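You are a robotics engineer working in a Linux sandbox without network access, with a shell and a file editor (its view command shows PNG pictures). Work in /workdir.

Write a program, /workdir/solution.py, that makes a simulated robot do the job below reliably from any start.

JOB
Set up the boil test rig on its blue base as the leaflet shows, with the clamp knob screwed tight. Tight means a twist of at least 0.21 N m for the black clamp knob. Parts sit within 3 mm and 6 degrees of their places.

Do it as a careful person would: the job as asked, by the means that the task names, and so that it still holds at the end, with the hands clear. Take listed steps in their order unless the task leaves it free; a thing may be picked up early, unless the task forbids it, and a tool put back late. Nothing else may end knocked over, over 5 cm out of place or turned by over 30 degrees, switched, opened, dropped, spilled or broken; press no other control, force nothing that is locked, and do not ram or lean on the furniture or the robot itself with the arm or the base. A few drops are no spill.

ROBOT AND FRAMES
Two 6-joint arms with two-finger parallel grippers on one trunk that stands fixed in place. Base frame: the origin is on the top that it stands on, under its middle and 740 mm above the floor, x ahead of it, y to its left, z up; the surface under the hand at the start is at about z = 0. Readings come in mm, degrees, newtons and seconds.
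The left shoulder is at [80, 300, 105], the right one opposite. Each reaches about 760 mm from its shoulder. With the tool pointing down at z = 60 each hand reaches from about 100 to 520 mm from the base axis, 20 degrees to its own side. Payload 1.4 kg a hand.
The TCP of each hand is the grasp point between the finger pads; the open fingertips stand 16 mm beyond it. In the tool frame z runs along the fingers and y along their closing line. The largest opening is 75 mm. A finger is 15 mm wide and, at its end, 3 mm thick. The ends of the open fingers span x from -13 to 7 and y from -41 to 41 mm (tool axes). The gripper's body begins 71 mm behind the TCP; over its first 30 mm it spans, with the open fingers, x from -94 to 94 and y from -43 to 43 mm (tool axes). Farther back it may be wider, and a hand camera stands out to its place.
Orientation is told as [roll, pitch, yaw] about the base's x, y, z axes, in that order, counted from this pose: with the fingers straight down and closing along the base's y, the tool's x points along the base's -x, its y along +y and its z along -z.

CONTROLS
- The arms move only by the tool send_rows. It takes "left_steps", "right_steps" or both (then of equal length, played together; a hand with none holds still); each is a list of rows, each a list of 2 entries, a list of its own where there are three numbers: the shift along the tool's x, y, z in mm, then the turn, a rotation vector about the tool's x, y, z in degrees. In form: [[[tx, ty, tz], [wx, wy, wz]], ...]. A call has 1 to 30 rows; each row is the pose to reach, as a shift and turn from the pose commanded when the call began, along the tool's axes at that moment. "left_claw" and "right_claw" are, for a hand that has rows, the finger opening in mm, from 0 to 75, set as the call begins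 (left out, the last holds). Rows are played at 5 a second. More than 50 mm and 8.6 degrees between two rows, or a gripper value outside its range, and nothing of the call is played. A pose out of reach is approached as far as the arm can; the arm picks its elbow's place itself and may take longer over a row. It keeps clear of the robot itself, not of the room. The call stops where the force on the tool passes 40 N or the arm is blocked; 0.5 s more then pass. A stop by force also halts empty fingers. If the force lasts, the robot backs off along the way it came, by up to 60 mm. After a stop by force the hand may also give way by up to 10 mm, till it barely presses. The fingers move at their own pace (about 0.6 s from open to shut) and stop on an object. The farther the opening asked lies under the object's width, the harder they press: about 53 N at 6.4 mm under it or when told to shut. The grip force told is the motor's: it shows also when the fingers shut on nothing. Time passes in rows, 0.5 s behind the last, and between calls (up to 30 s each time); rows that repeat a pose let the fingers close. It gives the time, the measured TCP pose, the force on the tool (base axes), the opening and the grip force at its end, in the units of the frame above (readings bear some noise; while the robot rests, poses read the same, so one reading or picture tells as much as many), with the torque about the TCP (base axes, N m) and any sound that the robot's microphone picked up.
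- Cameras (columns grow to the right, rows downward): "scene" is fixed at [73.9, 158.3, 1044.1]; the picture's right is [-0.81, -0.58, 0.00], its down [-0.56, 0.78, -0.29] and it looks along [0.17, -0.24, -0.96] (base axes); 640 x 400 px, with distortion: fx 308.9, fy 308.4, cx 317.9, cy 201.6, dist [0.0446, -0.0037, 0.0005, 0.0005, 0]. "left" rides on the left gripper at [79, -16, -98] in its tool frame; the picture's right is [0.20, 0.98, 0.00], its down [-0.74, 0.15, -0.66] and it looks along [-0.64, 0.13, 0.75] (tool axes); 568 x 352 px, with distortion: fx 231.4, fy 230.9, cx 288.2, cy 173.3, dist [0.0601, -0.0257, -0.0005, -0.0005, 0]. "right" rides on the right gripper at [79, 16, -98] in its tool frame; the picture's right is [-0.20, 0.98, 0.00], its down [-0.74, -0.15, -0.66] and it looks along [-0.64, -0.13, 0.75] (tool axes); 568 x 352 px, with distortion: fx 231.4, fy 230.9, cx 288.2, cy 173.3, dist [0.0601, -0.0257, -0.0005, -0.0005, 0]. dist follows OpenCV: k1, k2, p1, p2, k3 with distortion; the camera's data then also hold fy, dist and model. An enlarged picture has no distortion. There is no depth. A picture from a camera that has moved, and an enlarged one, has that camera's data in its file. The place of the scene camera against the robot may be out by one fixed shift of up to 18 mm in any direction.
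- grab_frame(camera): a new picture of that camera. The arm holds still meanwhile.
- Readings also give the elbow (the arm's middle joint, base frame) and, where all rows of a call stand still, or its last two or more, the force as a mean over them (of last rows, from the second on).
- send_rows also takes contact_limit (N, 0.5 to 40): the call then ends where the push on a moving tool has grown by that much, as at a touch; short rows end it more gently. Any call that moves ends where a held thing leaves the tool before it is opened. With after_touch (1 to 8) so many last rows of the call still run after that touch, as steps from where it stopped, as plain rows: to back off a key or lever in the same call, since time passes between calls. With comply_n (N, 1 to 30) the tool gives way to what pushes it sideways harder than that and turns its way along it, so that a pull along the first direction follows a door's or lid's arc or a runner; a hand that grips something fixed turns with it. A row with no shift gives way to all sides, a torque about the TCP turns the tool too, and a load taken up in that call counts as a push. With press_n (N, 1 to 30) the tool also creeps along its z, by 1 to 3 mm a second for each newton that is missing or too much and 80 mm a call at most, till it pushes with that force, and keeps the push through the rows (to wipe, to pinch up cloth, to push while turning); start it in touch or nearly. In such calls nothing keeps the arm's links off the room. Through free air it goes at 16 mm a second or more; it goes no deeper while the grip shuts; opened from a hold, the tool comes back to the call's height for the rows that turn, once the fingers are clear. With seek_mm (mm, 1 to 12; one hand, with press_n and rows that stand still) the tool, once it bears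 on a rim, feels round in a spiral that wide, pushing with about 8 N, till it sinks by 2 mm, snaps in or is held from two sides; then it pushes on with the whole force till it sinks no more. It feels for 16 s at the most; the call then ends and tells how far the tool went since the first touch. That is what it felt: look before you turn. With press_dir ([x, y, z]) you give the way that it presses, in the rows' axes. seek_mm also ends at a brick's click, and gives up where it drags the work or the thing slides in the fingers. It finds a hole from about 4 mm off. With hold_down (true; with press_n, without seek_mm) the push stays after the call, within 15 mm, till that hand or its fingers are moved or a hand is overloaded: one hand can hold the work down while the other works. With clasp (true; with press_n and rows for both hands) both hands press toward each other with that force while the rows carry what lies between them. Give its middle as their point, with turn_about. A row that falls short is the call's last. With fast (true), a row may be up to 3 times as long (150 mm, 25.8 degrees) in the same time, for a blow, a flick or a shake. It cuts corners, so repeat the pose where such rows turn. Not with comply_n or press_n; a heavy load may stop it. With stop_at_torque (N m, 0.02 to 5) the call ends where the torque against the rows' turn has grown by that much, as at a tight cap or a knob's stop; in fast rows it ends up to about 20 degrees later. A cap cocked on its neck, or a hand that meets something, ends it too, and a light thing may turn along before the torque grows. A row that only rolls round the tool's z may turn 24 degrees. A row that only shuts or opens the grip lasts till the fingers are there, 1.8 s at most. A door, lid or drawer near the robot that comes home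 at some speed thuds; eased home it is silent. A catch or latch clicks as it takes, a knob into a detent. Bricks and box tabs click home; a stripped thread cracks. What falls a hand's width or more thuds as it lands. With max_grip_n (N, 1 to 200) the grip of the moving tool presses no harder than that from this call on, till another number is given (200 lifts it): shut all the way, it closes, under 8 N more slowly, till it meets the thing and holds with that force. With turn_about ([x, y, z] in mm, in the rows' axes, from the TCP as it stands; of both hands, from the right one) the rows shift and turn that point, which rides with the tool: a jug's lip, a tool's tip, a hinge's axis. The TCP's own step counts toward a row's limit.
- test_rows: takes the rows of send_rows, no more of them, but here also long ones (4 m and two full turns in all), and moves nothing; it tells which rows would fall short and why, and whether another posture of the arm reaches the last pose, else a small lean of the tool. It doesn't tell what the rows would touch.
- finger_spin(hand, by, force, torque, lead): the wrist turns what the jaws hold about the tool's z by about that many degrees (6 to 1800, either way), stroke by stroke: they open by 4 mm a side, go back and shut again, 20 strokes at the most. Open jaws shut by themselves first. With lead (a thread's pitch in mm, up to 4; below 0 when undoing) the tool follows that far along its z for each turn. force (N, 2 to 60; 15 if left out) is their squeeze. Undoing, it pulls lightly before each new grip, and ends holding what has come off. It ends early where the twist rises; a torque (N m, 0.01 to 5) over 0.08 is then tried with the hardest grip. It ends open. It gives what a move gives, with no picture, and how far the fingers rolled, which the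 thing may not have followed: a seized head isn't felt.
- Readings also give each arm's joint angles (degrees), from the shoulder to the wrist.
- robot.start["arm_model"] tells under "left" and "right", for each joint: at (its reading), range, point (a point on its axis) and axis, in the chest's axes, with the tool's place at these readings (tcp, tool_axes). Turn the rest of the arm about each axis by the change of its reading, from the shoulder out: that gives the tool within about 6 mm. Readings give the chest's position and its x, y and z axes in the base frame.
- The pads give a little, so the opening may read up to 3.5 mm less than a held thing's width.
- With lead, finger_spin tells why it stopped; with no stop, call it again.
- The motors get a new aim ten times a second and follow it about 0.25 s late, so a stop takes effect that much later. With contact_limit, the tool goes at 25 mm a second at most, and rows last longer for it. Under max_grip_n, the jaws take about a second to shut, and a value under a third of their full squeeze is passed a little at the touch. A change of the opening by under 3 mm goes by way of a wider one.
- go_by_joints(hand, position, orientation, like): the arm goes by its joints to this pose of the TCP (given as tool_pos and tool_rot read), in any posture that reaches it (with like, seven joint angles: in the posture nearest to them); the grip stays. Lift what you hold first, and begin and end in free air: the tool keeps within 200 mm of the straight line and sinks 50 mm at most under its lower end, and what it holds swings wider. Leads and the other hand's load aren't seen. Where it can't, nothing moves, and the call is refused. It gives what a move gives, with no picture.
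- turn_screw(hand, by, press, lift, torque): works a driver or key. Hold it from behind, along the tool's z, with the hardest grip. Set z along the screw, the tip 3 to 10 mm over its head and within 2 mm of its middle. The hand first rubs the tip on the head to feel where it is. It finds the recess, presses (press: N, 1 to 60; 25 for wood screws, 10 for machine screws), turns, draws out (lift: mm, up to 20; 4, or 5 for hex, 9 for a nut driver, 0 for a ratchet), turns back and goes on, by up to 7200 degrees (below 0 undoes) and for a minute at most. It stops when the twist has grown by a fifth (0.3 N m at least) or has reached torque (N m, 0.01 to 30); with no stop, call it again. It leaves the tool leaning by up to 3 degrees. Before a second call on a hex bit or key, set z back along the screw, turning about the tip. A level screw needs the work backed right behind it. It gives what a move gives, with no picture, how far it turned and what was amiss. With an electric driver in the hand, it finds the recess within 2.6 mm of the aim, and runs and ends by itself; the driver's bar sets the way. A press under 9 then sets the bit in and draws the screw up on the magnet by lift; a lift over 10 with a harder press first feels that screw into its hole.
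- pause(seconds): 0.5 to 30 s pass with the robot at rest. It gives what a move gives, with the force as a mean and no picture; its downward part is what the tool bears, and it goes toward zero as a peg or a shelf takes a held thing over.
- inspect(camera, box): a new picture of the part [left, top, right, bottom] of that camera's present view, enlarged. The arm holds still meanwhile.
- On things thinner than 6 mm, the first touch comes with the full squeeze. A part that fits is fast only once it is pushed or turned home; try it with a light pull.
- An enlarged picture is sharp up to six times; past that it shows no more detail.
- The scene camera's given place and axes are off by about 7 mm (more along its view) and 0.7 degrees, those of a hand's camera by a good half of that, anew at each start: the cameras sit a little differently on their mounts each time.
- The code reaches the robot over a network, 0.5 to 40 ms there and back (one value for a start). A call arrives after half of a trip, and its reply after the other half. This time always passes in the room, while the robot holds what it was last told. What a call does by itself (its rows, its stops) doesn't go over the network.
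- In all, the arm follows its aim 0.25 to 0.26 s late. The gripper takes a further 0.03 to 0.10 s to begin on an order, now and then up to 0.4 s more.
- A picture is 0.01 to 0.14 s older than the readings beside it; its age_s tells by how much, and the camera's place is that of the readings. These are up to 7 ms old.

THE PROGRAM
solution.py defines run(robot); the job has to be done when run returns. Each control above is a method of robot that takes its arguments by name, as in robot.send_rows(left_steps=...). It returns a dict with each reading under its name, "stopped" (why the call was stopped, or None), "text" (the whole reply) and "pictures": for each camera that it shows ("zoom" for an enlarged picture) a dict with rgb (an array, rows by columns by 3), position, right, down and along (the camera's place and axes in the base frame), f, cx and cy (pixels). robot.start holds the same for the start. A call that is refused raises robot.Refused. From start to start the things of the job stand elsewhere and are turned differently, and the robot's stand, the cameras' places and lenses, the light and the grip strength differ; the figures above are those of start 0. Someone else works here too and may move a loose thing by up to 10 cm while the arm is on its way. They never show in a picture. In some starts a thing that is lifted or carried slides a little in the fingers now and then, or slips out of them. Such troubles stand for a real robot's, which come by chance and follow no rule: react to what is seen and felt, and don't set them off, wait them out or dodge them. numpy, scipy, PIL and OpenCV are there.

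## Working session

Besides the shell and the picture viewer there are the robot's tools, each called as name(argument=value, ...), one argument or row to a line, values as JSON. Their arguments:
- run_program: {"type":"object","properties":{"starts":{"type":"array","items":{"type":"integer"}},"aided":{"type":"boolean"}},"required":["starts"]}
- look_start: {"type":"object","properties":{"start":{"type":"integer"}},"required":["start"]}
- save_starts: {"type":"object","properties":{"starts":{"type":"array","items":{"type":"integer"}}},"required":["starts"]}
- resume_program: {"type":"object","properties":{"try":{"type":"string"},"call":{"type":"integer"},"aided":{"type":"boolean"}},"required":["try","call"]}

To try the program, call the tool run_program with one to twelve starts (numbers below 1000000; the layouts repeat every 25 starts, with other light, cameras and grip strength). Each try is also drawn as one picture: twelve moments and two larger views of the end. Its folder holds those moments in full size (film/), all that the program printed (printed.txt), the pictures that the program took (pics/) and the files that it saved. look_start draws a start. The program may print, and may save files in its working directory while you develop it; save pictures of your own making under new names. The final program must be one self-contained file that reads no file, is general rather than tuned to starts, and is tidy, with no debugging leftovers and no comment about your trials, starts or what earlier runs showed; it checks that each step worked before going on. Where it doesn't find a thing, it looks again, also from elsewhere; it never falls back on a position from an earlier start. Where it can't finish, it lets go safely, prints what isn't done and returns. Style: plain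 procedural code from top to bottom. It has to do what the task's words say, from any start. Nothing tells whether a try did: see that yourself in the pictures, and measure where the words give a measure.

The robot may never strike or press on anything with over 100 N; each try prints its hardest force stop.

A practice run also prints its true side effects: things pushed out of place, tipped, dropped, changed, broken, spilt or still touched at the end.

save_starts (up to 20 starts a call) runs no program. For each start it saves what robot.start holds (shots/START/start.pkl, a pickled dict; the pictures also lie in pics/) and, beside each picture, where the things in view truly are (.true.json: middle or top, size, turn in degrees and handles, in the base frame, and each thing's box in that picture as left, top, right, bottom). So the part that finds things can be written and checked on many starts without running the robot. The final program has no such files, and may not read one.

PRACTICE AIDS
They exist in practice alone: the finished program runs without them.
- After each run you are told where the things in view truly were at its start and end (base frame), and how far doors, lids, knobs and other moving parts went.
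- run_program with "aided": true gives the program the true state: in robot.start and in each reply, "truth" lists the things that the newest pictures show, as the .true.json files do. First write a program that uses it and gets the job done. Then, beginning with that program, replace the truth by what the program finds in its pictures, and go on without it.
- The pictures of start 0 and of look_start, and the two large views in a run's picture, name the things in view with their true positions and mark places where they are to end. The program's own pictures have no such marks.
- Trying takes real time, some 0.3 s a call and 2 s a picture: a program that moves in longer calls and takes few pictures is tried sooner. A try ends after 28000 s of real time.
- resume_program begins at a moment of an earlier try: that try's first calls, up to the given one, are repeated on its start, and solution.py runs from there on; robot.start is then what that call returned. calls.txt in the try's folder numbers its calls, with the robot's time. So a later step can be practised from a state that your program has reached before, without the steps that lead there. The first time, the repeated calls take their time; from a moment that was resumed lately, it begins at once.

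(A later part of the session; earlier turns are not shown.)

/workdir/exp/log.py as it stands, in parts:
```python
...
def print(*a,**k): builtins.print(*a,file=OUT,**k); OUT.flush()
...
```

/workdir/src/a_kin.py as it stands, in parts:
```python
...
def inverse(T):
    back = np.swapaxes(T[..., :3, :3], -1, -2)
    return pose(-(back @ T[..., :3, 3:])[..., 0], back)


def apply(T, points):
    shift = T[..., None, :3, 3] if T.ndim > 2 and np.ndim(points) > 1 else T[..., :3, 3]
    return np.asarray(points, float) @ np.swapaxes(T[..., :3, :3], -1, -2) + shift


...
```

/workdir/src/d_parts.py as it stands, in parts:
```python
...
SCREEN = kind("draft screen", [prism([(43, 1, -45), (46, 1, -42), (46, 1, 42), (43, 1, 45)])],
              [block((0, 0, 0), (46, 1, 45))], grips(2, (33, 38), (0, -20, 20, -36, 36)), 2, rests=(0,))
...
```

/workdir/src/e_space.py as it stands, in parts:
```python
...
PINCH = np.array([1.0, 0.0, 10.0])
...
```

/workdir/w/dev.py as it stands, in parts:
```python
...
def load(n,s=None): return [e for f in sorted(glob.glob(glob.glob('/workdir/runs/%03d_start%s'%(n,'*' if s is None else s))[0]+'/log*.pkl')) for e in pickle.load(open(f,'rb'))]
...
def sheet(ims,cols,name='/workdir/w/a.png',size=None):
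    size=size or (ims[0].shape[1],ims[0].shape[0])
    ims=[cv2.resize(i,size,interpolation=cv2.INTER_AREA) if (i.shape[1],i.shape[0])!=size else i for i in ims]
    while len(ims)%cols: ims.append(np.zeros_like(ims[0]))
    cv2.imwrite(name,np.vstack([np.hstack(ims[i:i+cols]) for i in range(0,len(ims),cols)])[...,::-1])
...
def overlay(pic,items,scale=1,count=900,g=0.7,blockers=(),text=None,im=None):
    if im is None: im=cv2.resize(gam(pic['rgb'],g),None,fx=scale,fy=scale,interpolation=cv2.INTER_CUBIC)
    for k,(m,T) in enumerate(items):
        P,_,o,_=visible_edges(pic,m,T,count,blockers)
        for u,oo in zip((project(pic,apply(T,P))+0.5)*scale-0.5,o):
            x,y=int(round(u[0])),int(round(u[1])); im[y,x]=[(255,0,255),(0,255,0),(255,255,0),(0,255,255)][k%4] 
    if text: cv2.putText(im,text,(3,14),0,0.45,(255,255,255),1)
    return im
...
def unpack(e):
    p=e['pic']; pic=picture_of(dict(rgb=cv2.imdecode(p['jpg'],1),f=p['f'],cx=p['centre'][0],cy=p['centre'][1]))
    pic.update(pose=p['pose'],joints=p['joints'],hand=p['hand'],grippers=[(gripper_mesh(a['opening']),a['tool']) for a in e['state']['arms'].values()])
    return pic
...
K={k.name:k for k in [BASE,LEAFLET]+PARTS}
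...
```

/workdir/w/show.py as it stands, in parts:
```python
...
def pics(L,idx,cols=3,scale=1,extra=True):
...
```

View /workdir/w/a.png

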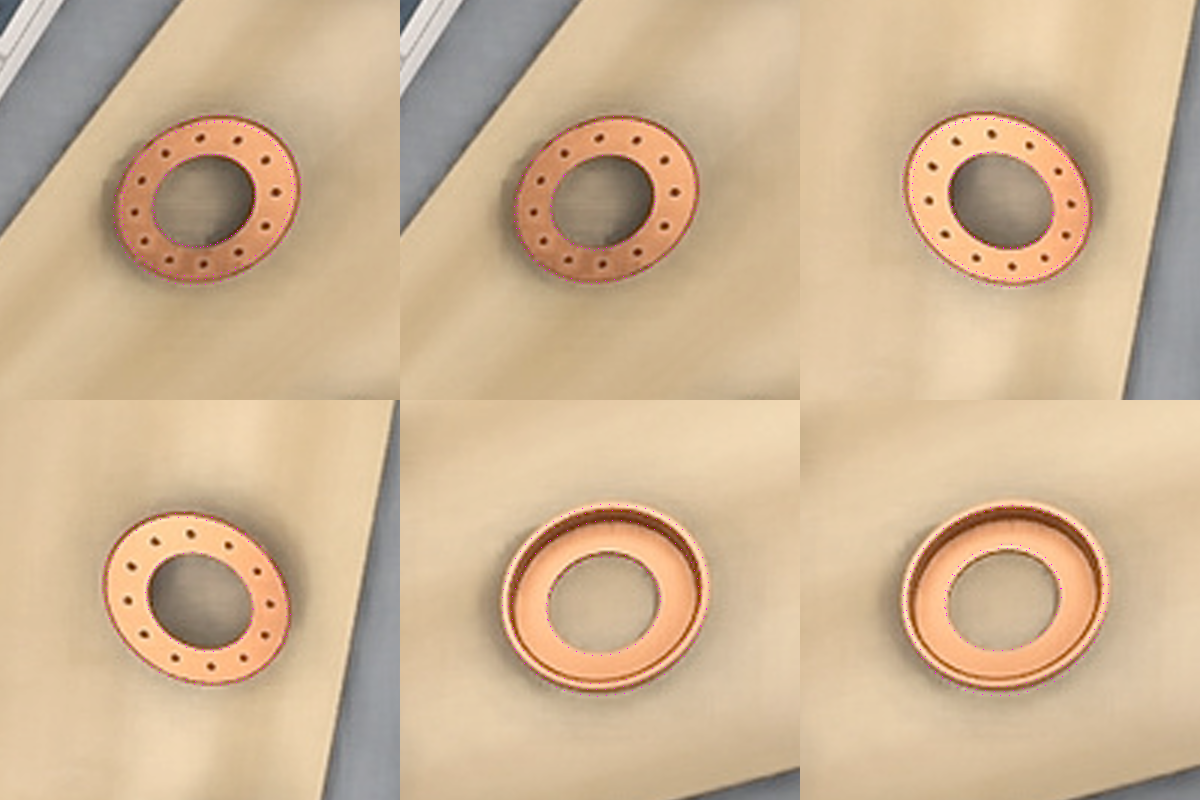

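```bash
cd /workdir/w && python show.py 35 71 t 2285 2400 | cut -c1-210 | head -70; python show.py 35 52 t 1560 1680 | cut -c1-210 | head -120
```

```text
2032 2285.8 follow/glide l 4 p [369.4  36.5 122.4] F [0.4, -0.1, -0.9] w 7.8 0.1  
2035 trim n=2033 hand=right share=0.68 in_view=0.38 off=[-2.05  1.56  0.89  0.53 -0.17  0.28]
2036 review n=2033 ns=[2033, 2034] kind=pot ring share=0.71 in_view=0.32 tries=1 moved=[ 0.09  0.37  0.41  0.56  0.14 -0.12]
2037 review n=2033 ns=[2033, 2034] kind=pot share=0.79 in_view=0.18 tries=1 moved=[ 0.41 -0.42  0.    0.17  0.24 -0.  ]
2038 review n=2033 ns=[2033, 2034] kind=lid share=0.74 in_view=0.65 tries=1 moved=[-0.14  0.29  0.05 -1.02  0.14  0.  ]
2039 review n=2033 ns=[2033, 2034] kind=bung share=0.77 in_view=0.75 tries=1 moved=[-0.15  0.17 -0.08 -0.73  0.1   0.  ]
2040 review n=2033 ns=[2033, 2034] kind=probe arm share=0.79 in_view=0.69 tries=1 moved=[ 0.25  0.01  0.36 -0.15  0.05  0.17]
2041 review n=2033 ns=[2033, 2034] kind=knob share=0.67 in_view=0.88 tries=1 moved=[ 0.07  0.36 -2.63 -0.85 -1.13 -0.  ]
2042 review n=2033 ns=[2033, 2034] kind=thermometer share=0.7 in_view=0.56 tries=1 moved=[ 0.1  -0.06 -0.08  0.55 -0.32 -0.  ]
2043 trim n=2033 hand=right share=0.71 in_view=0.61 off=[-2.12  1.61  0.92  0.52 -0.2   0.24]
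2046 trim n=2044 hand=left share=0.69 in_view=0.72 off=[-1.86 -0.94  1.5  -0.19  0.13  0.31]
2047 seated n=2033 ns=[2033, 2044] kind=draft screen share=0.74 in_view=0.72 tries=5 moved=[-0.22 -0.01  0.6  -0.07  0.22 -0.31]
2048 seated n=2033 ns=[2033, 2044] kind=draft screen share=0.74 in_view=0.72 tries=13 moved=[-0.03 -0.41  1.51  0.7   0.18  0.08]
2049 2290.2 follow/glide l 4 p [370.4  39.2 142.2] F [0.0, -1.3, -0.6] w 7.8 0.0  
2050 grip kind=draft screen width=2
2051 2294.1 travel/go_home l 16 p [280.4 326.8 274. ] F [0.9, 0.1, 1.4] w 7.8 0.0  
2052 2297.1 travel/take r 12 p [424.2 243.6 131. ] F [-4.1, -3.2, -0.7] w 15.0 0.1  
2054 take n=2053 ns=[2053] kind=draft screen share=0.75 in_view=0.46 tries=17 moved=[-0.33 -4.76 -0.99 -0.2   0.51 -6.62]
2055 2300.1 follow/glide r 4 p [427.2 246.9 108. ] F [3.4, 3.4, 1.1] w 15.0 0.1  
2057 take n=2056 ns=[2056] kind=draft screen share=0.33 in_view=0.69 tries=3 moved=[0. 0. 0. 0. 0. 0.]
2058 2302.4 follow/glide r 3 p [428.  247.4 101.7] F [3.5, 3.3, 0.2] w 15.0 0.0  
2060 take n=2059 ns=[2059] kind=draft screen share=0.35 in_view=0.76 tries=3 moved=[0. 0. 0. 0. 0. 0.]
2061 2304.7 follow/glide r 3 p [427.3 246.2  97.2] F [3.5, 3.5, -0.5] w 15.0 0.1  
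2062 2305.9 follow/glide r 3 p [426.7 247.1  94.3] F [1.6, 1.6, 0.7] w 15.0 0.0  
2063 2307.0 follow/glide r 3 p [427.5 244.8  90.4] F [-1.2, -0.6, 0.5] w 15.0 0.1  
2064 2308.2 follow/glide r 3 p [425.5 246.   89.5] F [-1.2, -1.2, -0.2] w 15.0 0.0  
2065 2309.3 follow/glide r 3 p [427.  245.9  89.4] F [-0.8, -2.3, 1.0] w 15.0 0.1  
2066 2310.5 set_claw/take r 2 p [424.  246.1  88.8] F [0.0, -3.0, 0.8] w 1.9 60.1  
2067 2312.4 follow/glide r 6 p [428.9 246.9 134.8] F [-3.8, -2.7, -1.2] w 0.8 58.2  
2069 hold n=2068 ns=[2068] kind=draft screen share=0.61 in_view=0.73 tries=9 moved=[-4.04 -0.2  -4.68 -1.63  6.44  1.75]
2070 2319.1 travel/seat r 21 p [272.5  70.3 142.4] F [0.8, 0.2, 1.9] w 0.8 59.0  
2071 2322.5 travel/take_view l 13 p [314.  198.9 101.1] F [-0.6, -0.6, 0.7] w 10.1 0.1  
2074 trim n=2072 hand=left share=0.68 in_view=0.48 off=[-0.73 -2.35  2.89 -0.26  0.32  0.16]
2075 review n=2072 ns=[2072, 2073] kind=pot ring share=0.0 in_view=0.0 tries=1 moved=[0. 0. 0. 0. 0. 0.]
2076 review n=2072 ns=[2072, 2073] kind=pot share=0.0 in_view=0.0 tries=1 moved=[0. 0. 0. 0. 0. 0.]
2077 review n=2072 ns=[2072, 2073] kind=lid share=0.81 in_view=0.22 tries=1 moved=[-0.09  0.21  0.17  0.16 -0.84  0.  ]
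2078 review n=2072 ns=[2072, 2073] kind=bung share=0.84 in_view=0.75 tries=1 moved=[-0.17  0.34  0.52  0.99 -0.81  0.  ]
2079 review n=2072 ns=[2072, 2073] kind=probe arm share=0.84 in_view=0.34 tries=1 moved=[-0.07  0.31 -0.05 -0.04  0.04 -0.67]
2080 review n=2072 ns=[2072, 2073] kind=knob share=0.41 in_view=0.02 tries=1 moved=[0. 0. 0. 0. 0. 0.]
2081 review n=2072 ns=[2072, 2073] kind=thermometer share=0.75 in_view=0.47 tries=1 moved=[-0.22  0.51  0.32 -0.95  0.81  0.  ]
2082 trim n=2072 hand=left share=0.69 in_view=0.57 off=[-0.75 -2.37  2.89 -0.25  0.34  0.16]
2085 trim n=2083 hand=right share=0.69 in_view=0.63 off=[ 0.83 -1.07  0.86 -0.08 -0.04  0.03]
2086 hold n=2072 ns=[2072, 2083] kind=draft screen share=0.44 in_view=0.91 tries=9 moved=[-6.01  2.13 -8.06  0.93 11.37  1.97]
2087 hold n=2072 ns=[2072, 2083] kind=draft screen share=0.58 in_view=0.92 tries=33 moved=[-3.54 -0.03 -7.45  0.93 11.05 -0.33]
2088 2327.7 follow/glide r 3 p [273.3  71.  144.4] F [0.5, 0.3, -1.5] w 0.8 58.5  
2090 hold n=2089 ns=[2089] kind=draft screen share=0.82 in_view=0.69 tries=9 moved=[-1.09  0.07 -2.33  0.07  2.57 -0.11]
2092 hold n=2091 ns=[2091] kind=draft screen share=0.83 in_view=0.68 tries=9 moved=[-0.11  0.02 -1.01  0.04  0.89  0.01]
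2094 hold n=2093 ns=[2093] kind=draft screen share=0.83 in_view=0.68 tries=9 moved=[ 0.26 -0.01 -0.42 -0.    0.2   0.02]
2096 hold n=2095 ns=[2095] kind=draft screen share=0.83 in_view=0.69 tries=9 moved=[ 0.39 -0.04 -0.27 -0.    0.    0.01]
2098 hold n=2097 ns=[2097] kind=draft screen share=0.83 in_view=0.69 tries=9 moved=[ 0.57 -0.05  0.04 -0.06 -0.34  0.02]
2100 hold n=2099 ns=[2099] kind=draft screen share=0.83 in_view=0.69 tries=9 moved=[ 0.44 -0.04 -0.09 -0.02 -0.17  0.01]
2102 hold n=2101 ns=[2101] kind=draft screen share=0.84 in_view=0.69 tries=9 moved=[ 0.47 -0.05 -0.07 -0.03 -0.21  0.01]
2104 hold n=2103 ns=[2103] kind=draft screen share=0.84 in_view=0.68 tries=9 moved=[ 0.56 -0.05  0.12 -0.04 -0.4   0.02]
2106 hold n=2105 ns=[2105] kind=draft screen share=0.84 in_view=0.69 tries=9 moved=[ 0.48 -0.04  0.05 -0.02 -0.3   0.03]
2108 hold n=2107 ns=[2107] kind=draft screen share=0.85 in_view=0.69 tries=9 moved=[ 0.38 -0.04 -0.07 -0.02 -0.16  0.01]
2110 hold n=2109 ns=[2109] kind=draft screen share=0.84 in_view=0.69 tries=9 moved=[ 0.4  -0.03 -0.01 -0.03 -0.21  0.02]
2112 hold n=2111 ns=[2111] kind=draft screen share=0.85 in_view=0.68 tries=9 moved=[ 0.41 -0.04  0.02 -0.04 -0.23  0.01]
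2114 hold n=2113 ns=[2113] kind=draft screen share=0.85 in_view=0.69 tries=9 moved=[ 0.28 -0.02 -0.13 -0.   -0.05  0.01]
2116 hold n=2115 ns=[2115] kind=draft screen share=0.85 in_view=0.69 tries=9 moved=[ 0.44 -0.04  0.11 -0.04 -0.31  0.01]
2118 hold n=2117 ns=[2117] kind=draft screen share=0.85 in_view=0.69 tries=9 moved=[ 0.32 -0.03 -0.   -0.02 -0.16  0.02]
2120 hold n=2119 ns=[2119] kind=draft screen share=0.85 in_view=0.69 tries=9 moved=[ 0.37 -0.04  0.09 -0.02 -0.25  0.01]
2122 hold n=2121 ns=[2121] kind=draft screen share=0.85 in_view=0.69 tries=9 moved=[ 0.32 -0.03  0.06 -0.02 -0.2   0.01]
2124 hold n=2123 ns=[2123] kind=draft screen share=0.86 in_view=0.69 tries=9 moved=[ 0.16 -0.02 -0.13 -0.01  0.03  0.01]
2126 hold n=2125 ns=[2125] kind=draft screen share=0.85 in_view=0.69 tries=9 moved=[ 0.3  -0.02  0.09 -0.01 -0.2   0.01]
2128 hold n=2127 ns=[2127] kind=draft screen share=0.86 in_view=0.69 tries=9 moved=[ 0.3  -0.03  0.06 -0.02 -0.19  0.01]
2130 hold n=2129 ns=[2129] kind=draft screen share=0.86 in_view=0.7 tries=9 moved=[ 0.24 -0.03  0.01 -0.02 -0.11  0.01]
2132 hold n=2131 ns=[2131] kind=draft screen share=0.86 in_view=0.7 tries=9 moved=[ 0.2  -0.01 -0.02 -0.02 -0.07  0.01]
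2133 2337.2 travel/go_home l 13 p [276.  324.6 269.9] F [-0.1, -0.2, 0.9] w 10.1 0.1  
2134 2341.3 travel/set_down r 17 p [126.8 -76.7 164.6] F [0.4, 1.6, 0.0] w 0.8 59.2  
2135 2343.3 follow/glide r 7 p [126.3 -78.  139.1] F [-0.1, 1.2, 0.2] w 0.8 58.8  
1603 1562.1 travel/go_home r 14 p [ 277.7 -298.1  270.4] F [1.1, 0.2, 1.2] w 9.5 0.0  
1604 1565.8 travel/take_view l 14 p [ 209.8 -126.9  158.3] F [-1.2, 2.2, -1.4] w 10.2 0.1  
1609 grip kind=thermometer width=42
1610 1571.7 travel/take l 15 p [160.9 -31.5  63.2] F [1.3, -2.1, -0.5] w 54.2 0.0  
1612 take n=1611 ns=[1611] kind=thermometer share=0.74 in_view=1.0 tries=17 moved=[-0.23  3.31 -3.66  4.25  0.14  0.01]
1613 1574.5 follow/glide l 4 p [161.6 -38.   49.4] F [1.4, -2.3, 0.0] w 54.2 0.0  
1615 take n=1614 ns=[1614] kind=thermometer share=0.67 in_view=1.0 tries=3 moved=[ 0.89  1.1   0.32  0.57 -0.07 -0.  ]
1616 1576.9 follow/glide l 4 p [161.7 -38.4  38.8] F [0.1, -0.6, 1.2] w 54.2 0.1  
1618 take n=1617 ns=[1617] kind=thermometer share=0.64 in_view=1.0 tries=3 moved=[ 0.28 -0.04  0.08  0.54 -0.07  0.01]
1619 1579.1 follow/glide l 3 p [161.6 -37.9  32.6] F [0.4, 0.2, 1.4] w 54.2 0.1  
1620 1580.3 follow/glide l 3 p [161.7 -38.2  28.2] F [0.6, 0.0, 1.2] w 54.2 0.0  
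1621 1581.4 follow/glide l 3 p [161.9 -38.6  25.6] F [-0.6, -0.4, 0.9] w 54.2 0.0  
1622 1582.5 follow/glide l 3 p [161.  -39.   22.7] F [0.4, -0.3, 0.3] w 54.2 0.0  
1623 1583.6 follow/glide l 3 p [162.  -38.8  21.3] F [-0.4, -0.1, 0.8] w 54.2 0.1  
1624 1585.2 set_claw/take l 2 p [161.7 -38.9  21.3] F [0.0, 1.4, 0.6] w 40.7 51.3  
1625 1587.2 follow/glide l 6 p [160.1 -32.8  63.3] F [-1.2, 1.3, -1.1] w 40.7 50.9  
1627 hold n=1626 ns=[1626] kind=thermometer share=0.76 in_view=0.87 tries=9 moved=[-0.11 -0.11 -1.96  0.49  0.38  0.  ]
1628 1595.5 travel/seat l 30 p [312.3 105.9 277.2] F [-1.7, -0.8, -0.6] w 40.7 50.9  
1629 1598.7 travel/take_view r 12 p [287.2   4.  276.7] F [-0.2, -0.9, 0.4] w 9.5 0.1  
1632 trim n=1630 hand=right share=0.69 in_view=0.41 off=[-0.94 -1.58 -0.73  0.18  0.16  0.35]
1633 review n=1630 ns=[1630, 1631] kind=pot ring share=0.67 in_view=0.35 tries=1 moved=[ 0.4  -0.12  0.17  0.2  -0.53  0.09]
1634 review n=1630 ns=[1630, 1631] kind=pot share=0.8 in_view=0.06 tries=1 moved=[ 0.27  0.21  0.01 -0.1   0.07  0.  ]
1635 review n=1630 ns=[1630, 1631] kind=lid share=0.6 in_view=0.51 tries=1 moved=[ 0.73  0.67  0.08 -0.22  0.36  0.  ]
1636 review n=1630 ns=[1630, 1631] kind=bung share=0.73 in_view=0.48 tries=1 moved=[ 0.23  0.06  0.15 -0.03  0.   -0.  ]
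1637 review n=1630 ns=[1630, 1631] kind=probe arm share=0.74 in_view=0.74 tries=1 moved=[ 0.72  0.71 -0.18 -0.31 -1.07 -0.94]
1638 review n=1630 ns=[1630, 1631] kind=knob share=0.67 in_view=0.95 tries=1 moved=[ 0.19  0.99 -2.85 -1.01  1.31 -0.01]
1639 trim n=1630 hand=right share=0.71 in_view=0.79 off=[-1.   -1.5  -0.71  0.22  0.16  0.42]
1642 trim n=1640 hand=left share=0.72 in_view=0.43 off=[-1.26 -3.36  1.03 -0.06 -0.01  0.39]
1643 hold n=1630 ns=[1630, 1640] kind=thermometer share=0.62 in_view=0.94 tries=9 moved=[-3.91  2.64  3.02  3.66  7.94  0.02]
1644 review n=1630 ns=[1630, 1640] kind=probe arm share=0.75 in_view=0.72 tries=1 moved=[ 0.23 -0.04  0.11 -0.04  0.04 -0.22]
1645 1602.0 follow/glide l 3 p [312.6 104.  281.4] F [0.8, -0.3, 0.4] w 40.7 51.4  
1647 hold n=1646 ns=[1646] kind=thermometer share=0.78 in_view=0.9 tries=9 moved=[ 3.8  -1.6  -1.26 -2.1  -7.01 -0.01]
1648 1606.2 travel/go_home r 12 p [ 282.3 -297.4  272.3] F [0.8, -0.3, -1.1] w 9.5 0.0  
1649 1607.3 travel/seat l 3 p [312.4 103.7 282.3] F [-2.1, -0.6, -1.7] w 40.7 51.2  
1650 1611.2 travel/take_view r 16 p [186.9 -12.1 205.8] F [-0.1, -1.0, 2.4] w 9.5 0.0  
1653 trim n=1651 hand=right share=0.69 in_view=0.53 off=[-2.09  1.2  -0.33  0.2   0.19  0.43]
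1654 review n=1651 ns=[1651, 1652] kind=pot ring share=0.75 in_view=0.41 tries=1 moved=[-0.09 -0.54  0.24 -0.38  0.18  0.22]
1655 review n=1651 ns=[1651, 1652] kind=pot share=0.83 in_view=0.22 tries=1 moved=[-0.12  0.19 -0.05  0.5  -0.69  0.  ]
1656 review n=1651 ns=[1651, 1652] kind=lid share=0.63 in_view=0.6 tries=1 moved=[-0.07 -0.02 -0.02  0.16  0.3   0.  ]
1657 review n=1651 ns=[1651, 1652] kind=bung share=0.71 in_view=0.56 tries=1 moved=[ 0.11 -0.02  0.04  0.17 -0.03 -0.  ]
1658 review n=1651 ns=[1651, 1652] kind=probe arm share=0.77 in_view=0.77 tries=1 moved=[-0.33  0.06 -0.26 -0.68  0.25 -0.64]
1659 review n=1651 ns=[1651, 1652] kind=knob share=0.67 in_view=0.94 tries=1 moved=[ 0.16 -0.32 -3.13 -0.14  0.43  0.  ]
1660 trim n=1651 hand=right share=0.7 in_view=0.86 off=[-1.99  1.25 -0.41  0.24  0.17  0.56]
1663 trim n=1661 hand=left share=0.74 in_view=0.41 off=[-1.   -2.13  0.59 -0.11 -0.21  0.38]
1664 hold n=1651 ns=[1651, 1661] kind=thermometer share=0.72 in_view=0.89 tries=9 moved=[ 0.16 -2.53  0.94 -4.39  0.36 -0.01]
1665 review n=1651 ns=[1651, 1661] kind=probe arm share=0.77 in_view=0.43 tries=1 moved=[ 0.1  -0.12  0.03 -0.15  0.08 -0.21]
1666 1615.4 follow/glide l 5 p [312.7 103.6 268.7] F [0.1, 0.6, 0.2] w 40.7 51.3  
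1669 trim n=1667 hand=right share=0.7 in_view=0.86 off=[-2.01  0.96 -0.75  0.24  0.16  0.59]
1672 trim n=1670 hand=left share=0.72 in_view=0.38 off=[-2.1  -2.79  0.77 -0.04 -0.19  0.23]
1673 hold n=1667 ns=[1667, 1670] kind=thermometer share=0.62 in_view=0.9 tries=3 moved=[ 0.11 -0.14 -0.   -0.25 -0.07 -0.01]
1674 hold n=1667 ns=[1667, 1670] kind=thermometer share=0.63 in_view=0.9 tries=33 moved=[-0.66  0.68 -1.08  0.36  0.77 -0.  ]
1675 review n=1667 ns=[1667, 1670] kind=probe arm share=0.76 in_view=0.4 tries=1 moved=[ 0.   -0.1   0.03 -0.32  0.08 -0.23]
1676 1620.0 follow/glide l 4 p [314.5 103.6 263.1] F [0.6, 0.5, 0.5] w 40.7 51.2  
1679 trim n=1677 hand=right share=0.69 in_view=0.85 off=[-1.67  0.98 -0.54  0.26  0.14  0.57]
1682 trim n=1680 hand=left share=0.73 in_view=0.39 off=[-2.05 -3.07  0.94  0.08 -0.38  0.17]
1683 hold n=1677 ns=[1677, 1680] kind=thermometer share=0.58 in_view=0.9 tries=3 moved=[-0.05 -0.03  0.06 -0.13  0.12 -0.02]
1684 review n=1677 ns=[1677, 1680] kind=probe arm share=0.78 in_view=0.41 tries=1 moved=[ 0.25 -0.19  0.02 -0.26  0.18 -0.34]
1685 1623.1 follow/glide l 3 p [314.7 103.3 259.8] F [1.9, 0.4, 0.9] w 40.7 50.6  
1686 1624.2 follow/glide l 3 p [313.9 102.9 257.1] F [2.3, 1.4, 0.8] w 40.7 50.9  
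1687 1625.3 follow/glide l 3 p [313.4 104.  254.4] F [0.9, 1.3, -0.2] w 40.7 51.0  
1688 1626.5 follow/glide l 3 p [313.9 103.6 252.3] F [-0.1, -0.6, 0.3] w 40.7 50.9  
1689 1627.2 follow/trace l 1 p [313.7 102.8 251.8] F [0.0, 1.0, 3.4] w 40.7 51.0  
1690 1627.9 follow/trace l 1 p [313.4 101.8 252.1] F [1.5, 1.2, 4.3] w 40.7 51.1  
1691 lower left=74.1 rises=[79.  76.5 74.  71.5 68.  59.  50.  41.  32.  23.  14.   5.   0.  -1.5 -2.5 -3.5] off=[-0.34 -3.54 74.12]
1692 1628.6 relax/put_in l 1 p [313.1 101.8 252.4] F [-0.9, 0.3, -0.5] w 40.7 50.8  
1693 1629.9 follow/glide l 4 p [312.3 104.1 259.7] F [-1.8, -1.0, -0.9] w 40.7 50.9  
1696 trim n=1694 hand=right share=0.68 in_view=0.52 off=[-1.48  1.11 -0.37  0.45  0.11  0.57]
1697 review n=1694 ns=[1694, 1695] kind=pot ring share=0.76 in_view=0.4 tries=1 moved=[ 0.04 -0.31  0.19 -0.09 -0.01  0.22]
1698 review n=1694 ns=[1694, 1695] kind=pot share=0.84 in_view=0.14 tries=1 moved=[ 0.07  0.26 -0.    0.04  0.21  0.  ]
1699 review n=1694 ns=[1694, 1695] kind=lid share=0.62 in_view=0.6 tries=1 moved=[0.26 0.09 0.1  0.18 0.33 0.  ]
1700 review n=1694 ns=[1694, 1695] kind=bung share=0.74 in_view=0.57 tries=1 moved=[ 0.11  0.03  0.02  0.08 -0.1  -0.  ]
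1701 review n=1694 ns=[1694, 1695] kind=probe arm share=0.77 in_view=0.71 tries=1 moved=[ 0.12 -0.15  0.08 -0.29 -0.07 -0.13]
1702 review n=1694 ns=[1694, 1695] kind=knob share=0.7 in_view=0.99 tries=1 moved=[-0.02  0.31 -2.22 -0.13 -0.01 -0.  ]
1703 trim n=1694 hand=right share=0.69 in_view=0.85 off=[-1.47  1.18 -0.34  0.45  0.08  0.63]
1706 trim n=1704 hand=left share=0.71 in_view=0.41 off=[-1.36 -2.54  0.88  0.1  -0.28  0.37]
1707 hold n=1694 ns=[1694, 1704] kind=thermometer share=0.58 in_view=0.9 tries=3 moved=[-0.05 -0.19 -0.06 -0.19  0.05 -0.02]
1708 review n=1694 ns=[1694, 1704] kind=probe arm share=0.77 in_view=0.39 tries=1 moved=[ 0.44 -0.27  0.1  -0.18  0.24 -0.31]
1709 1633.3 follow/glide l 3 p [312.7 103.5 259.5] F [-1.5, -1.2, -1.3] w 40.7 51.2  
1712 trim n=1710 hand=right share=0.7 in_view=0.85 off=[-1.36  1.15 -0.32  0.44  0.06  0.67]
1715 trim n=1713 hand=left share=0.73 in_view=0.39 off=[-1.43 -2.46  0.71  0.15 -0.26  0.42]
1716 hold n=1710 ns=[1710, 1713] kind=thermometer share=0.59 in_view=0.9 tries=3 moved=[-0.02 -0.   -0.05 -0.07  0.01 -0.02]
1717 review n=1710 ns=[1710, 1713] kind=probe arm share=0.77 in_view=0.39 tries=1 moved=[ 0.18 -0.05  0.12 -0.21  0.15 -0.36]
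1718 1636.3 follow/glide l 3 p [313.7 104.  258.5] F [-1.6, -0.9, -1.0] w 40.7 51.2  
1719 1637.4 follow/glide l 3 p [314.6 103.5 258.1] F [2.5, 0.2, 1.0] w 40.7 51.1  
1720 1638.5 follow/glide l 3 p [314.2 103.6 255.1] F [1.4, 0.3, 0.2] w 40.7 50.9  
1721 1639.7 follow/glide l 3 p [313.3 103.8 252.8] F [1.7, 0.3, 1.6] w 40.7 51.2  
1722 1640.4 follow/trace l 1 p [313.2 102.9 252.7] F [2.1, 1.5, 3.3] w 40.7 50.7  
1723 1641.1 follow/trace l 1 p [313.7 102.9 252.1] F [0.5, 1.0, 3.9] w 40.7 51.0  
1724 1642.0 follow/trace l 2 p [312.9 101.6 250.3] F [1.1, 1.4, 6.1] w 40.7 50.9  
1725 lower left=72.03 rises=[79.  76.5 74.  71.5 68.  59.  50.  41.  32.  23.  14.   5.   0.  -1.5 -2.5 -3.5] off=[-0.17 -6.48 72.14]
1726 1642.7 relax/put_in l 1 p [312.7 101.3 252.5] F [-0.1, 0.6, -0.3] w 40.7 51.0  
1727 1644.1 follow/glide l 4 p [311.6 104.2 256.7] F [-2.3, 0.4, -1.9] w 40.7 49.9  
1730 trim n=1728 hand=right share=0.68 in_view=0.54 off=[-1.27  0.77 -0.44  0.36  0.08  0.65]
1731 review n=1728 ns=[1728, 1729] kind=pot ring share=0.77 in_view=0.41 tries=1 moved=[-0.04 -0.24  0.11 -0.1   0.19  0.08]
1732 review n=1728 ns=[1728, 1729] kind=pot share=0.84 in_view=0.14 tries=1 moved=[ 0.03  0.23 -0.    0.15  0.05  0.  ]
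1733 review n=1728 ns=[1728, 1729] kind=lid share=0.62 in_view=0.61 tries=1 moved=[-0.05  0.    0.    0.08  0.1   0.  ]
1734 review n=1728 ns=[1728, 1729] kind=bung share=0.72 in_view=0.57 tries=1 moved=[ 0.01 -0.01 -0.01  0.1  -0.13 -0.  ]
1735 review n=1728 ns=[1728, 1729] kind=probe arm share=0.75 in_view=0.74 tries=1 moved=[-0.11  0.11 -0.19 -0.4   0.13 -0.47]
1736 review n=1728 ns=[1728, 1729] kind=knob share=0.69 in_view=0.94 tries=1 moved=[ 0.01  0.1  -2.88 -0.13  0.18 -0.  ]
1737 trim n=1728 hand=right share=0.71 in_view=0.85 off=[-1.28  0.77 -0.43  0.34  0.07  0.67]
1740 trim n=1738 hand=left share=0.72 in_view=0.44 off=[-1.67 -2.84  0.73  0.11 -0.34  0.38]
1741 hold n=1728 ns=[1728, 1738] kind=thermometer share=0.57 in_view=0.9 tries=3 moved=[ 0.23 -0.26  0.58 -0.16 -0.12 -0.02]
1742 review n=1728 ns=[1728, 1738] kind=probe arm share=0.75 in_view=0.38 tries=1 moved=[ 0.17 -0.1   0.08 -0.08  0.14 -0.3 ]
1743 1647.5 follow/glide l 3 p [314.4 103.4 256.1] F [2.4, 0.0, 0.1] w 40.7 50.7  
1746 trim n=1744 hand=right share=0.7 in_view=0.85 off=[-1.25  0.72 -0.46  0.34  0.07  0.68]
1749 trim n=1747 hand=left share=0.72 in_view=0.4 off=[-2.27 -2.94  0.67  0.15 -0.29  0.34]
1750 hold n=1744 ns=[1744, 1747] kind=thermometer share=0.57 in_view=0.9 tries=3 moved=[-0.11  0.06 -0.04 -0.    0.08 -0.01]
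1751 review n=1744 ns=[1744, 1747] kind=probe arm share=0.76 in_view=0.4 tries=1 moved=[ 0.14 -0.11  0.08 -0.15  0.13 -0.3 ]
1752 1650.5 follow/glide l 3 p [313.2 102.9 256.9] F [2.2, 0.7, 0.1] w 40.7 51.4  
1753 1651.6 follow/glide l 3 p [313.  103.6 255.9] F [0.6, 0.9, 0.9] w 40.7 51.0  
1754 1652.7 follow/glide l 3 p [314.2 103.8 253.6] F [0.5, 1.5, 0.3] w 40.7 51.2  
1755 1653.8 follow/glide l 3 p [313.5 103.  252.5] F [0.0, 0.8, 0.7] w 40.7 50.8  
1756 1654.5 follow/trace l 1 p [313.3 103.  251. ] F [1.0, 0.1, 0.8] w 40.7 50.7  
1757 1655.2 follow/trace l 1 p [312.7 102.8 247.5] F [1.1, 0.6, -0.1] w 40.7 50.6  
1758 1656.2 follow/trace l 2 p [311.8 102.3 238.8] F [0.2, 0.4, 1.1] w 40.7 50.6  
1759 1657.1 follow/trace l 2 p [311.5 101.3 233.4] F [-1.1, 0.5, 1.1] w 40.7 50.7  
1760 1658.0 follow/trace l 2 p [310.8 101.8 222.6] F [-1.1, -0.7, 1.8] w 40.7 51.3  
1761 1658.9 follow/trace l 2 p [310.4 101.2 217. ] F [-1.1, 1.9, 3.9] w 40.7 50.5  
1762 1659.8 follow/trace l 2 p [310.5  99.9 216. ] F [-1.6, 1.4, 5.4] w 40.7 50.8  
1763 lower left=38.43 rises=[79.  76.5 74.  71.5 68.  59.  50.  41.  32.  23.  14.   5.   0.  -1.5 -2.5 -3.5] off=[-4.04 -9.61 38.66]
```

```bash
cd /workdir/w && cat > v47.py <<'E'
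exec(open('show.py').read().split("\nif __name__")[0])
def hold_sheet(L,idx,cols=4,scale=1):
    ims=[]
    for i in idx:
        e=L[i]
        holder=[h for h,a in L[e['n']]['state']['arms'].items() if a['load']][0]
        tool=L[e['ns'][-1]]['state']['arms'][holder]['tool']
        for n in e['ns']:
            p=L[n]; pic=unpack(p)
            # pose after trim
            tr=[x for x in L[n:n+14] if x['tag']=='pic' and x['pic']['hand']==pic['hand']]
            ims.append(overlay(pic,[(K[e['kind']].shape,inverse(pic['pose'])@p['state']['arms'][holder]['tool']@e['pose'])],scale,count=300,text=f"{i} {pic['hand']} {e['share']:.2f}"))
    sheet(ims,cols)
if __name__=='__main__':
    L=load(int(sys.argv[1]),int(sys.argv[2])); hold_sheet(L,[int(x) for x in sys.argv[3:]],3)
E
python v47.py 35 52 1627 1643 1647 1664 1683 1750
```

```text
(no output)
```

View /workdir/w/a.png

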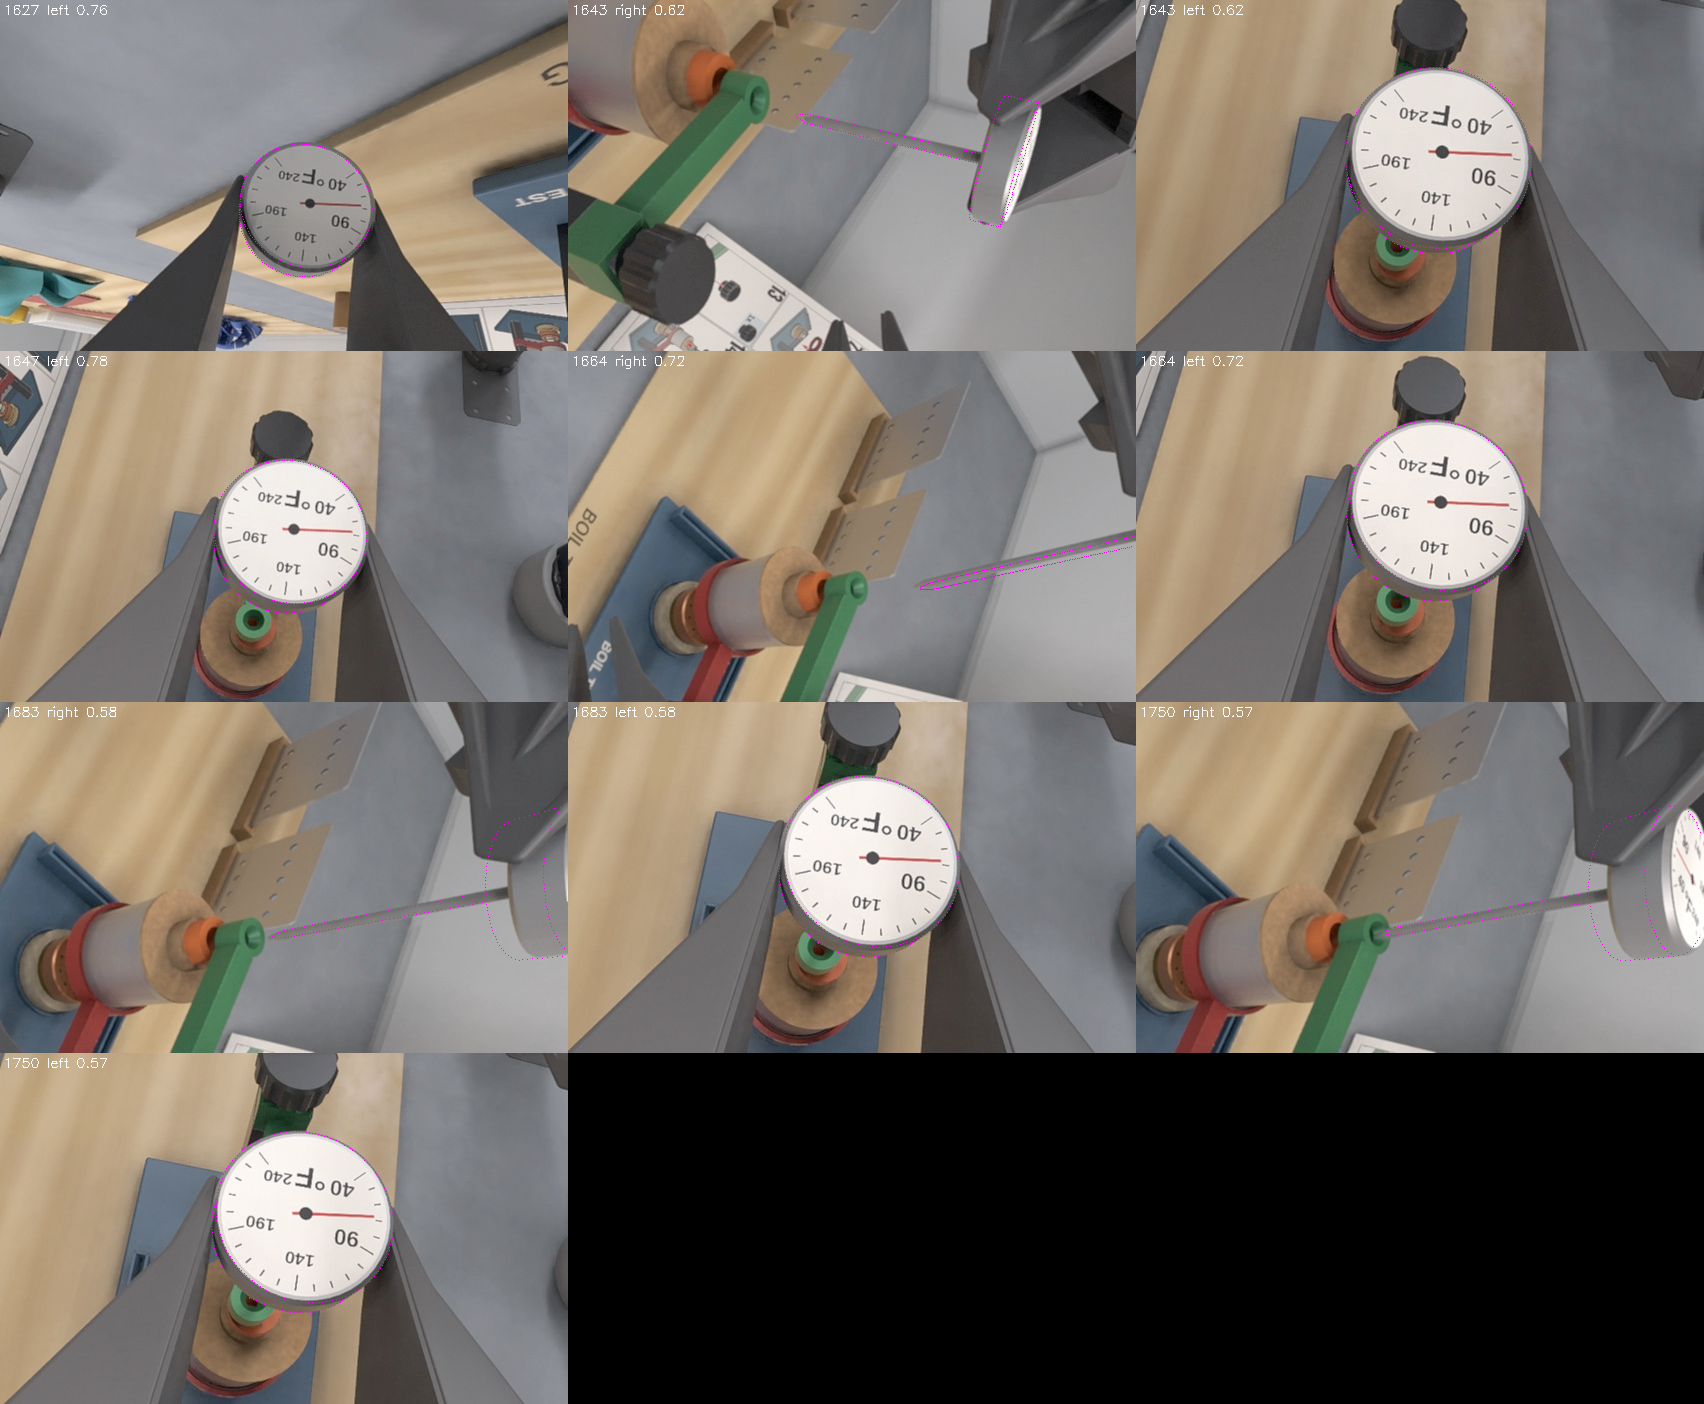

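```bash
cd /workdir/w && cat > v48.py <<'E'
exec(open('v47.py').read().split("\nif __name__")[0])
L=load(35,71)
pics(L,[2054,2057,2060,2069,2090,2132],3)
for i in (2050,):
    for n,T,h,s in L[i]['state']['things']:
        if n=='draft screen': print(T[:3,3],T[:3,0],s)
for i in (2068,2089,2131):
    a=L[i]['state']['arms']['right']; print(apply(inverse(a['hold']),PINCH), a['hold'][:3,2], a['tool'][:3,2])
print(PINCH)
E
python v48.py; cat ../src/b_mesh.py | sed -n 1,96p | grep -n "def \|PINCH\|FINGER" ; sed -n 1,75p ../src/e_space.py
```

```text
[369.09   3.67  68.6 ] [ 0.02  1.   -0.  ] True
[426.48 282.12  54.  ] [0. 1. 0.] False
[-36.53   0.01  35.47] [-0.93 -0.01 -0.38] [ 0.02  0.93 -0.38]
[-41.     0.65  36.52] [-1.   -0.   -0.08] [ 0.96 -0.01 -0.27]
[-46.96   1.09  40.52] [-1.    0.   -0.08] [ 0.96 -0.01 -0.27]
[ 1.  0. 10.]
5:def loft(rings, closed=False):
18:def lathe(profile, at=(0, 0), closed=False, sides=40):
26:def prism(profile, at=(0, 0), closed=False):
32:def square(profile, at=(0, 0), closed=False):
36:def placed(T, solid):
40:def mesh(*solids, sharp=0.85):
56:def hidden(shape, eye, points, margin=0.5):
76:def edge_points(shape, eye, count, wanted=None):


# ---------------------------------------------------------------- the robot's body and the room around it
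# The robot is a set of balls (x, y, z, radius); all that it must keep clear of is a list of blocks.

def beads(a, b, radius, count):
    return np.column_stack([np.linspace(a, b, count), np.full(count, float(radius))])


FINGER_SECTIONS = np.array([(16, -5, -0.45, 2.25), (-10.6, -29, 0.4, 7.1), (-27, -42, 1.2, 14), (-49, -85, 2.3, 23), (-64, -95, 2.5, 26)])
PINCH = np.array([1.0, 0.0, 10.0])
WIDEST = 75.0


def finger_beads(z):
    back, inner, outer = (np.interp(-z, -FINGER_SECTIONS[:, 0], column) for column in FINGER_SECTIONS.T[1:])
    r = (outer - inner) / 2
    return beads((7 - r, inner + r, z), (back + r, inner + r, z), r, 2 + int((7 - back - 2 * r) / max(1.7 * r, 4.5)))


FINGER_BALLS = np.vstack([finger_beads(z) for z in (14.6, 10, 5, -1, -8, -16, -25, -36, -48, -60)])
PALM_BALLS = np.vstack([beads((x, -32, -72), (x, 32, -72), 21, 4) for x in (-78, -55, -32, -9)]
                       + [beads((x, -42, -60), (x, 42, -60), 7, 8) for x in (-91, 4)]
                       + [beads((-44, 0, -100), (-44, 0, -190), 33, 4)])
LINK_BALLS = {1: beads((0, 0, 150), (0, 0, 264), 50, 4), 2: beads((5, 0, 50), (215, 0, 60), 47, 6),
              3: np.array([(0, 0, 0, 46), (35, 0, 45, 38), (74, 0, 56, 42), (74, 0, 0, 38.0)])}
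MAST = [drum(52, 0, 48, (-5, 0)), drum(40, 48, 130, (-10, 0)), block((-88, 0, 330), (28, 28, 250), 28, turn(-Y * 18.6)),
        box((-220, -90, 560), (-30, 90, 800))]
FOOT_BLOCKS = [box((-40, -102, 0), (38, 102, 7)), drum(46, 0, 150, (6, 0))]
FOOT_ZONE = np.vstack([balls for y in (-300, 300) for balls in (beads((68, y - 79, 38), (68, y + 79, 38), 35, 7), [(60, y, 107, 50)])])
SHOULDER_ZONE = np.array([(-9, 0, 2, 57), (-14, 0, 45, 52), (-10, 0, 90, 48), (0, 0, 135, 45.0)])
TABLE = box((-2000, -2000, -500), (2000, 2000, 0))


def gripper_mesh(opening):
    finger = loft([[(7, opening / 2 + outer, z), (back, opening / 2 + outer, z), (back, opening / 2 + inner, z),
                    (7, opening / 2 + inner, z)] for z, back, inner, outer in FINGER_SECTIONS[::-1]])
    other = finger[0] * [1, -1, 1], finger[1][:, ::-1]
    return mesh(finger, other, prism([(52, 48, -88), (52, 48, -56)], (-43, 0)), lathe([(30, -200), (30, -88)], (-44, 0), sides=8))


def hand_balls(arm, opening):
    """The fingers, and the palm with its camera, in the tool's frame."""
    finger = FINGER_BALLS + [0, opening / 2, 0, 0]
    camera = arm.given_mount[:3, 3] - 13 * arm.given_mount[:3, 2]
    return [np.vstack([finger, finger * [1, -1, 1, 1]]),
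            np.vstack([PALM_BALLS, beads((-14, 0, -120), camera - 8 * Z, 11, 8), [(*camera, 21)]])]


def link_balls(frames):
    return np.concatenate([apply(frames[k], balls[:, :3]) for k, balls in LINK_BALLS.items()], -2), \
        np.concatenate([balls[:, 3] for balls in LINK_BALLS.values()])


def own_clearance(arm, q):
    """How far the hand keeps from the zones round the feet and shoulders that the robot will not enter."""
    frames = chain(arm.foot, q)
    back, balls = inverse(frames[-1]), arm.hull
    zone = np.concatenate([apply(back, FOOT_ZONE[:, :3]), apply(back @ frames[1], SHOULDER_ZONE[:, :3])], -2).astype(np.float32)
    squares = (zone ** 2).sum(-1)[..., None] - 2 * zone @ balls[:, :3].T + (balls[:, :3] ** 2).sum(1)
    return ((np.sqrt(np.abs(squares)) - balls[:, 3]).min(-1) - np.r_[FOOT_ZONE[:, 3], SHOULDER_ZONE[:, 3]]).min(-1)


def arm_blocks(arm, q, opening=WIDEST):
    """An arm in that posture, as something for the other arm to keep clear of."""
    frames = chain(arm.foot, q)
    half = opening / 2
    palm = [box((-95, -half - 28, -92), (10, half + 28, -30)), box((-45, -half - 15, -30), (8, half + 15, 17)),
            drum(32, -200, -88, (-44, 0)), box((-14, -32, -132), (104, 32, -92))]
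    return moved(frames[-1], palm) + [drum(r, p[2] - r, p[2] + r, p[:2]) for p, r in zip(*link_balls(frames))]


def stacked(blocks):
    frames, halves, corners = (np.array(column, np.float32) for column in zip(*blocks))
    return frames[:, :3, 3], frames[:, :3, :3], halves, corners, (np.abs(frames[:, :3, :3]) @ halves[..., None])[..., 0]
```

View /workdir/w/a.png

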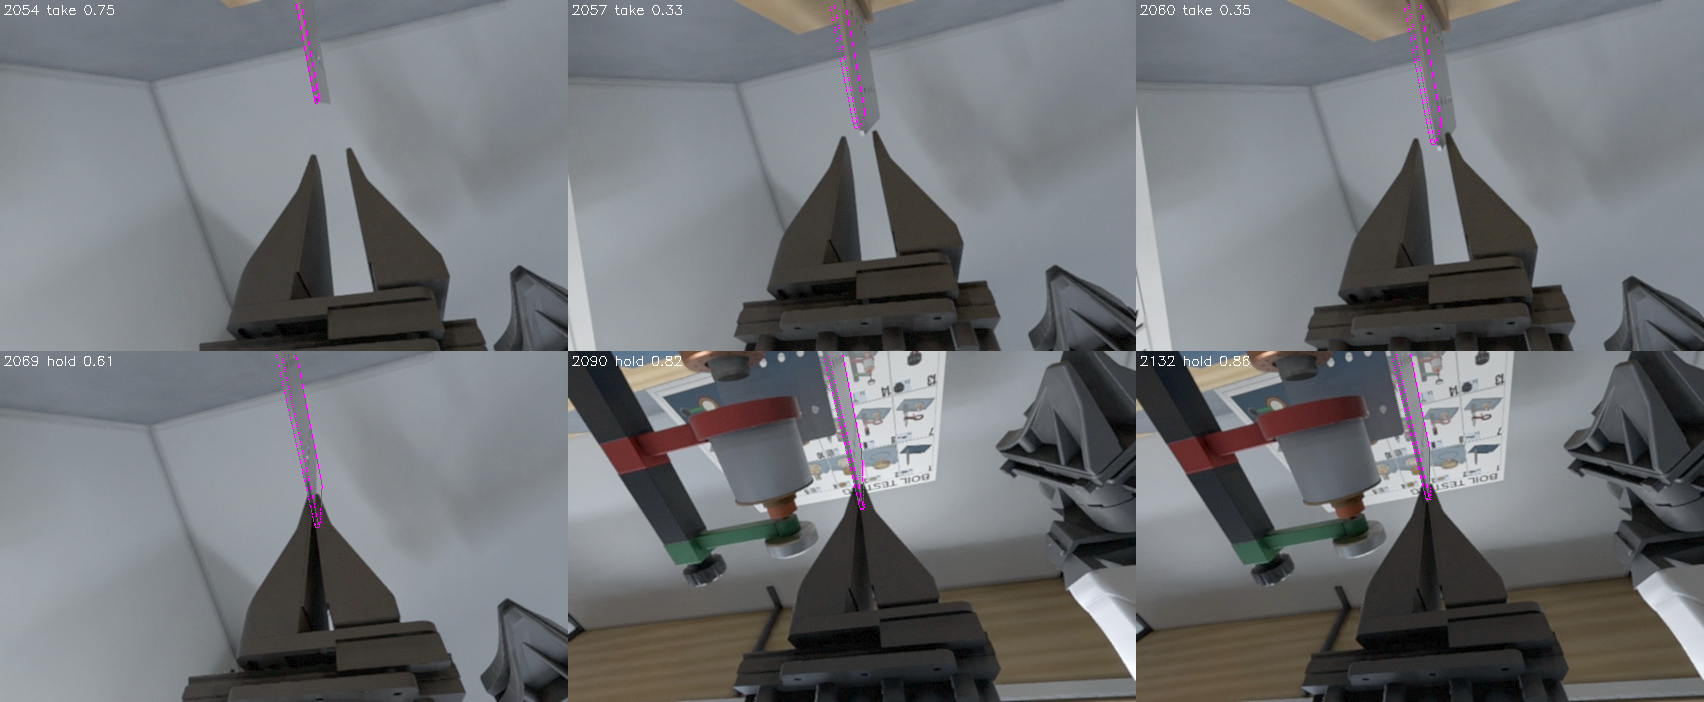

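```bash
cd /workdir/w && cat > v48.py <<'E'
exec(open('v47.py').read().split("\nif __name__")[0])
L=load(35,71)
ims=[]
for n in (2072,2073):
    p=L[n]; pic=unpack(p); a=p['state']['arms']['right']; b=inverse(pic['pose'])@a['tool']
    ims.append(overlay(pic,[(SCREEN.shape,b@L[2069]['before']),(SCREEN.shape,b@L[2087]['pose'])],1.5,count=500))
sheet(ims,2)
E
python v48.py
```

```text
(no output)
```

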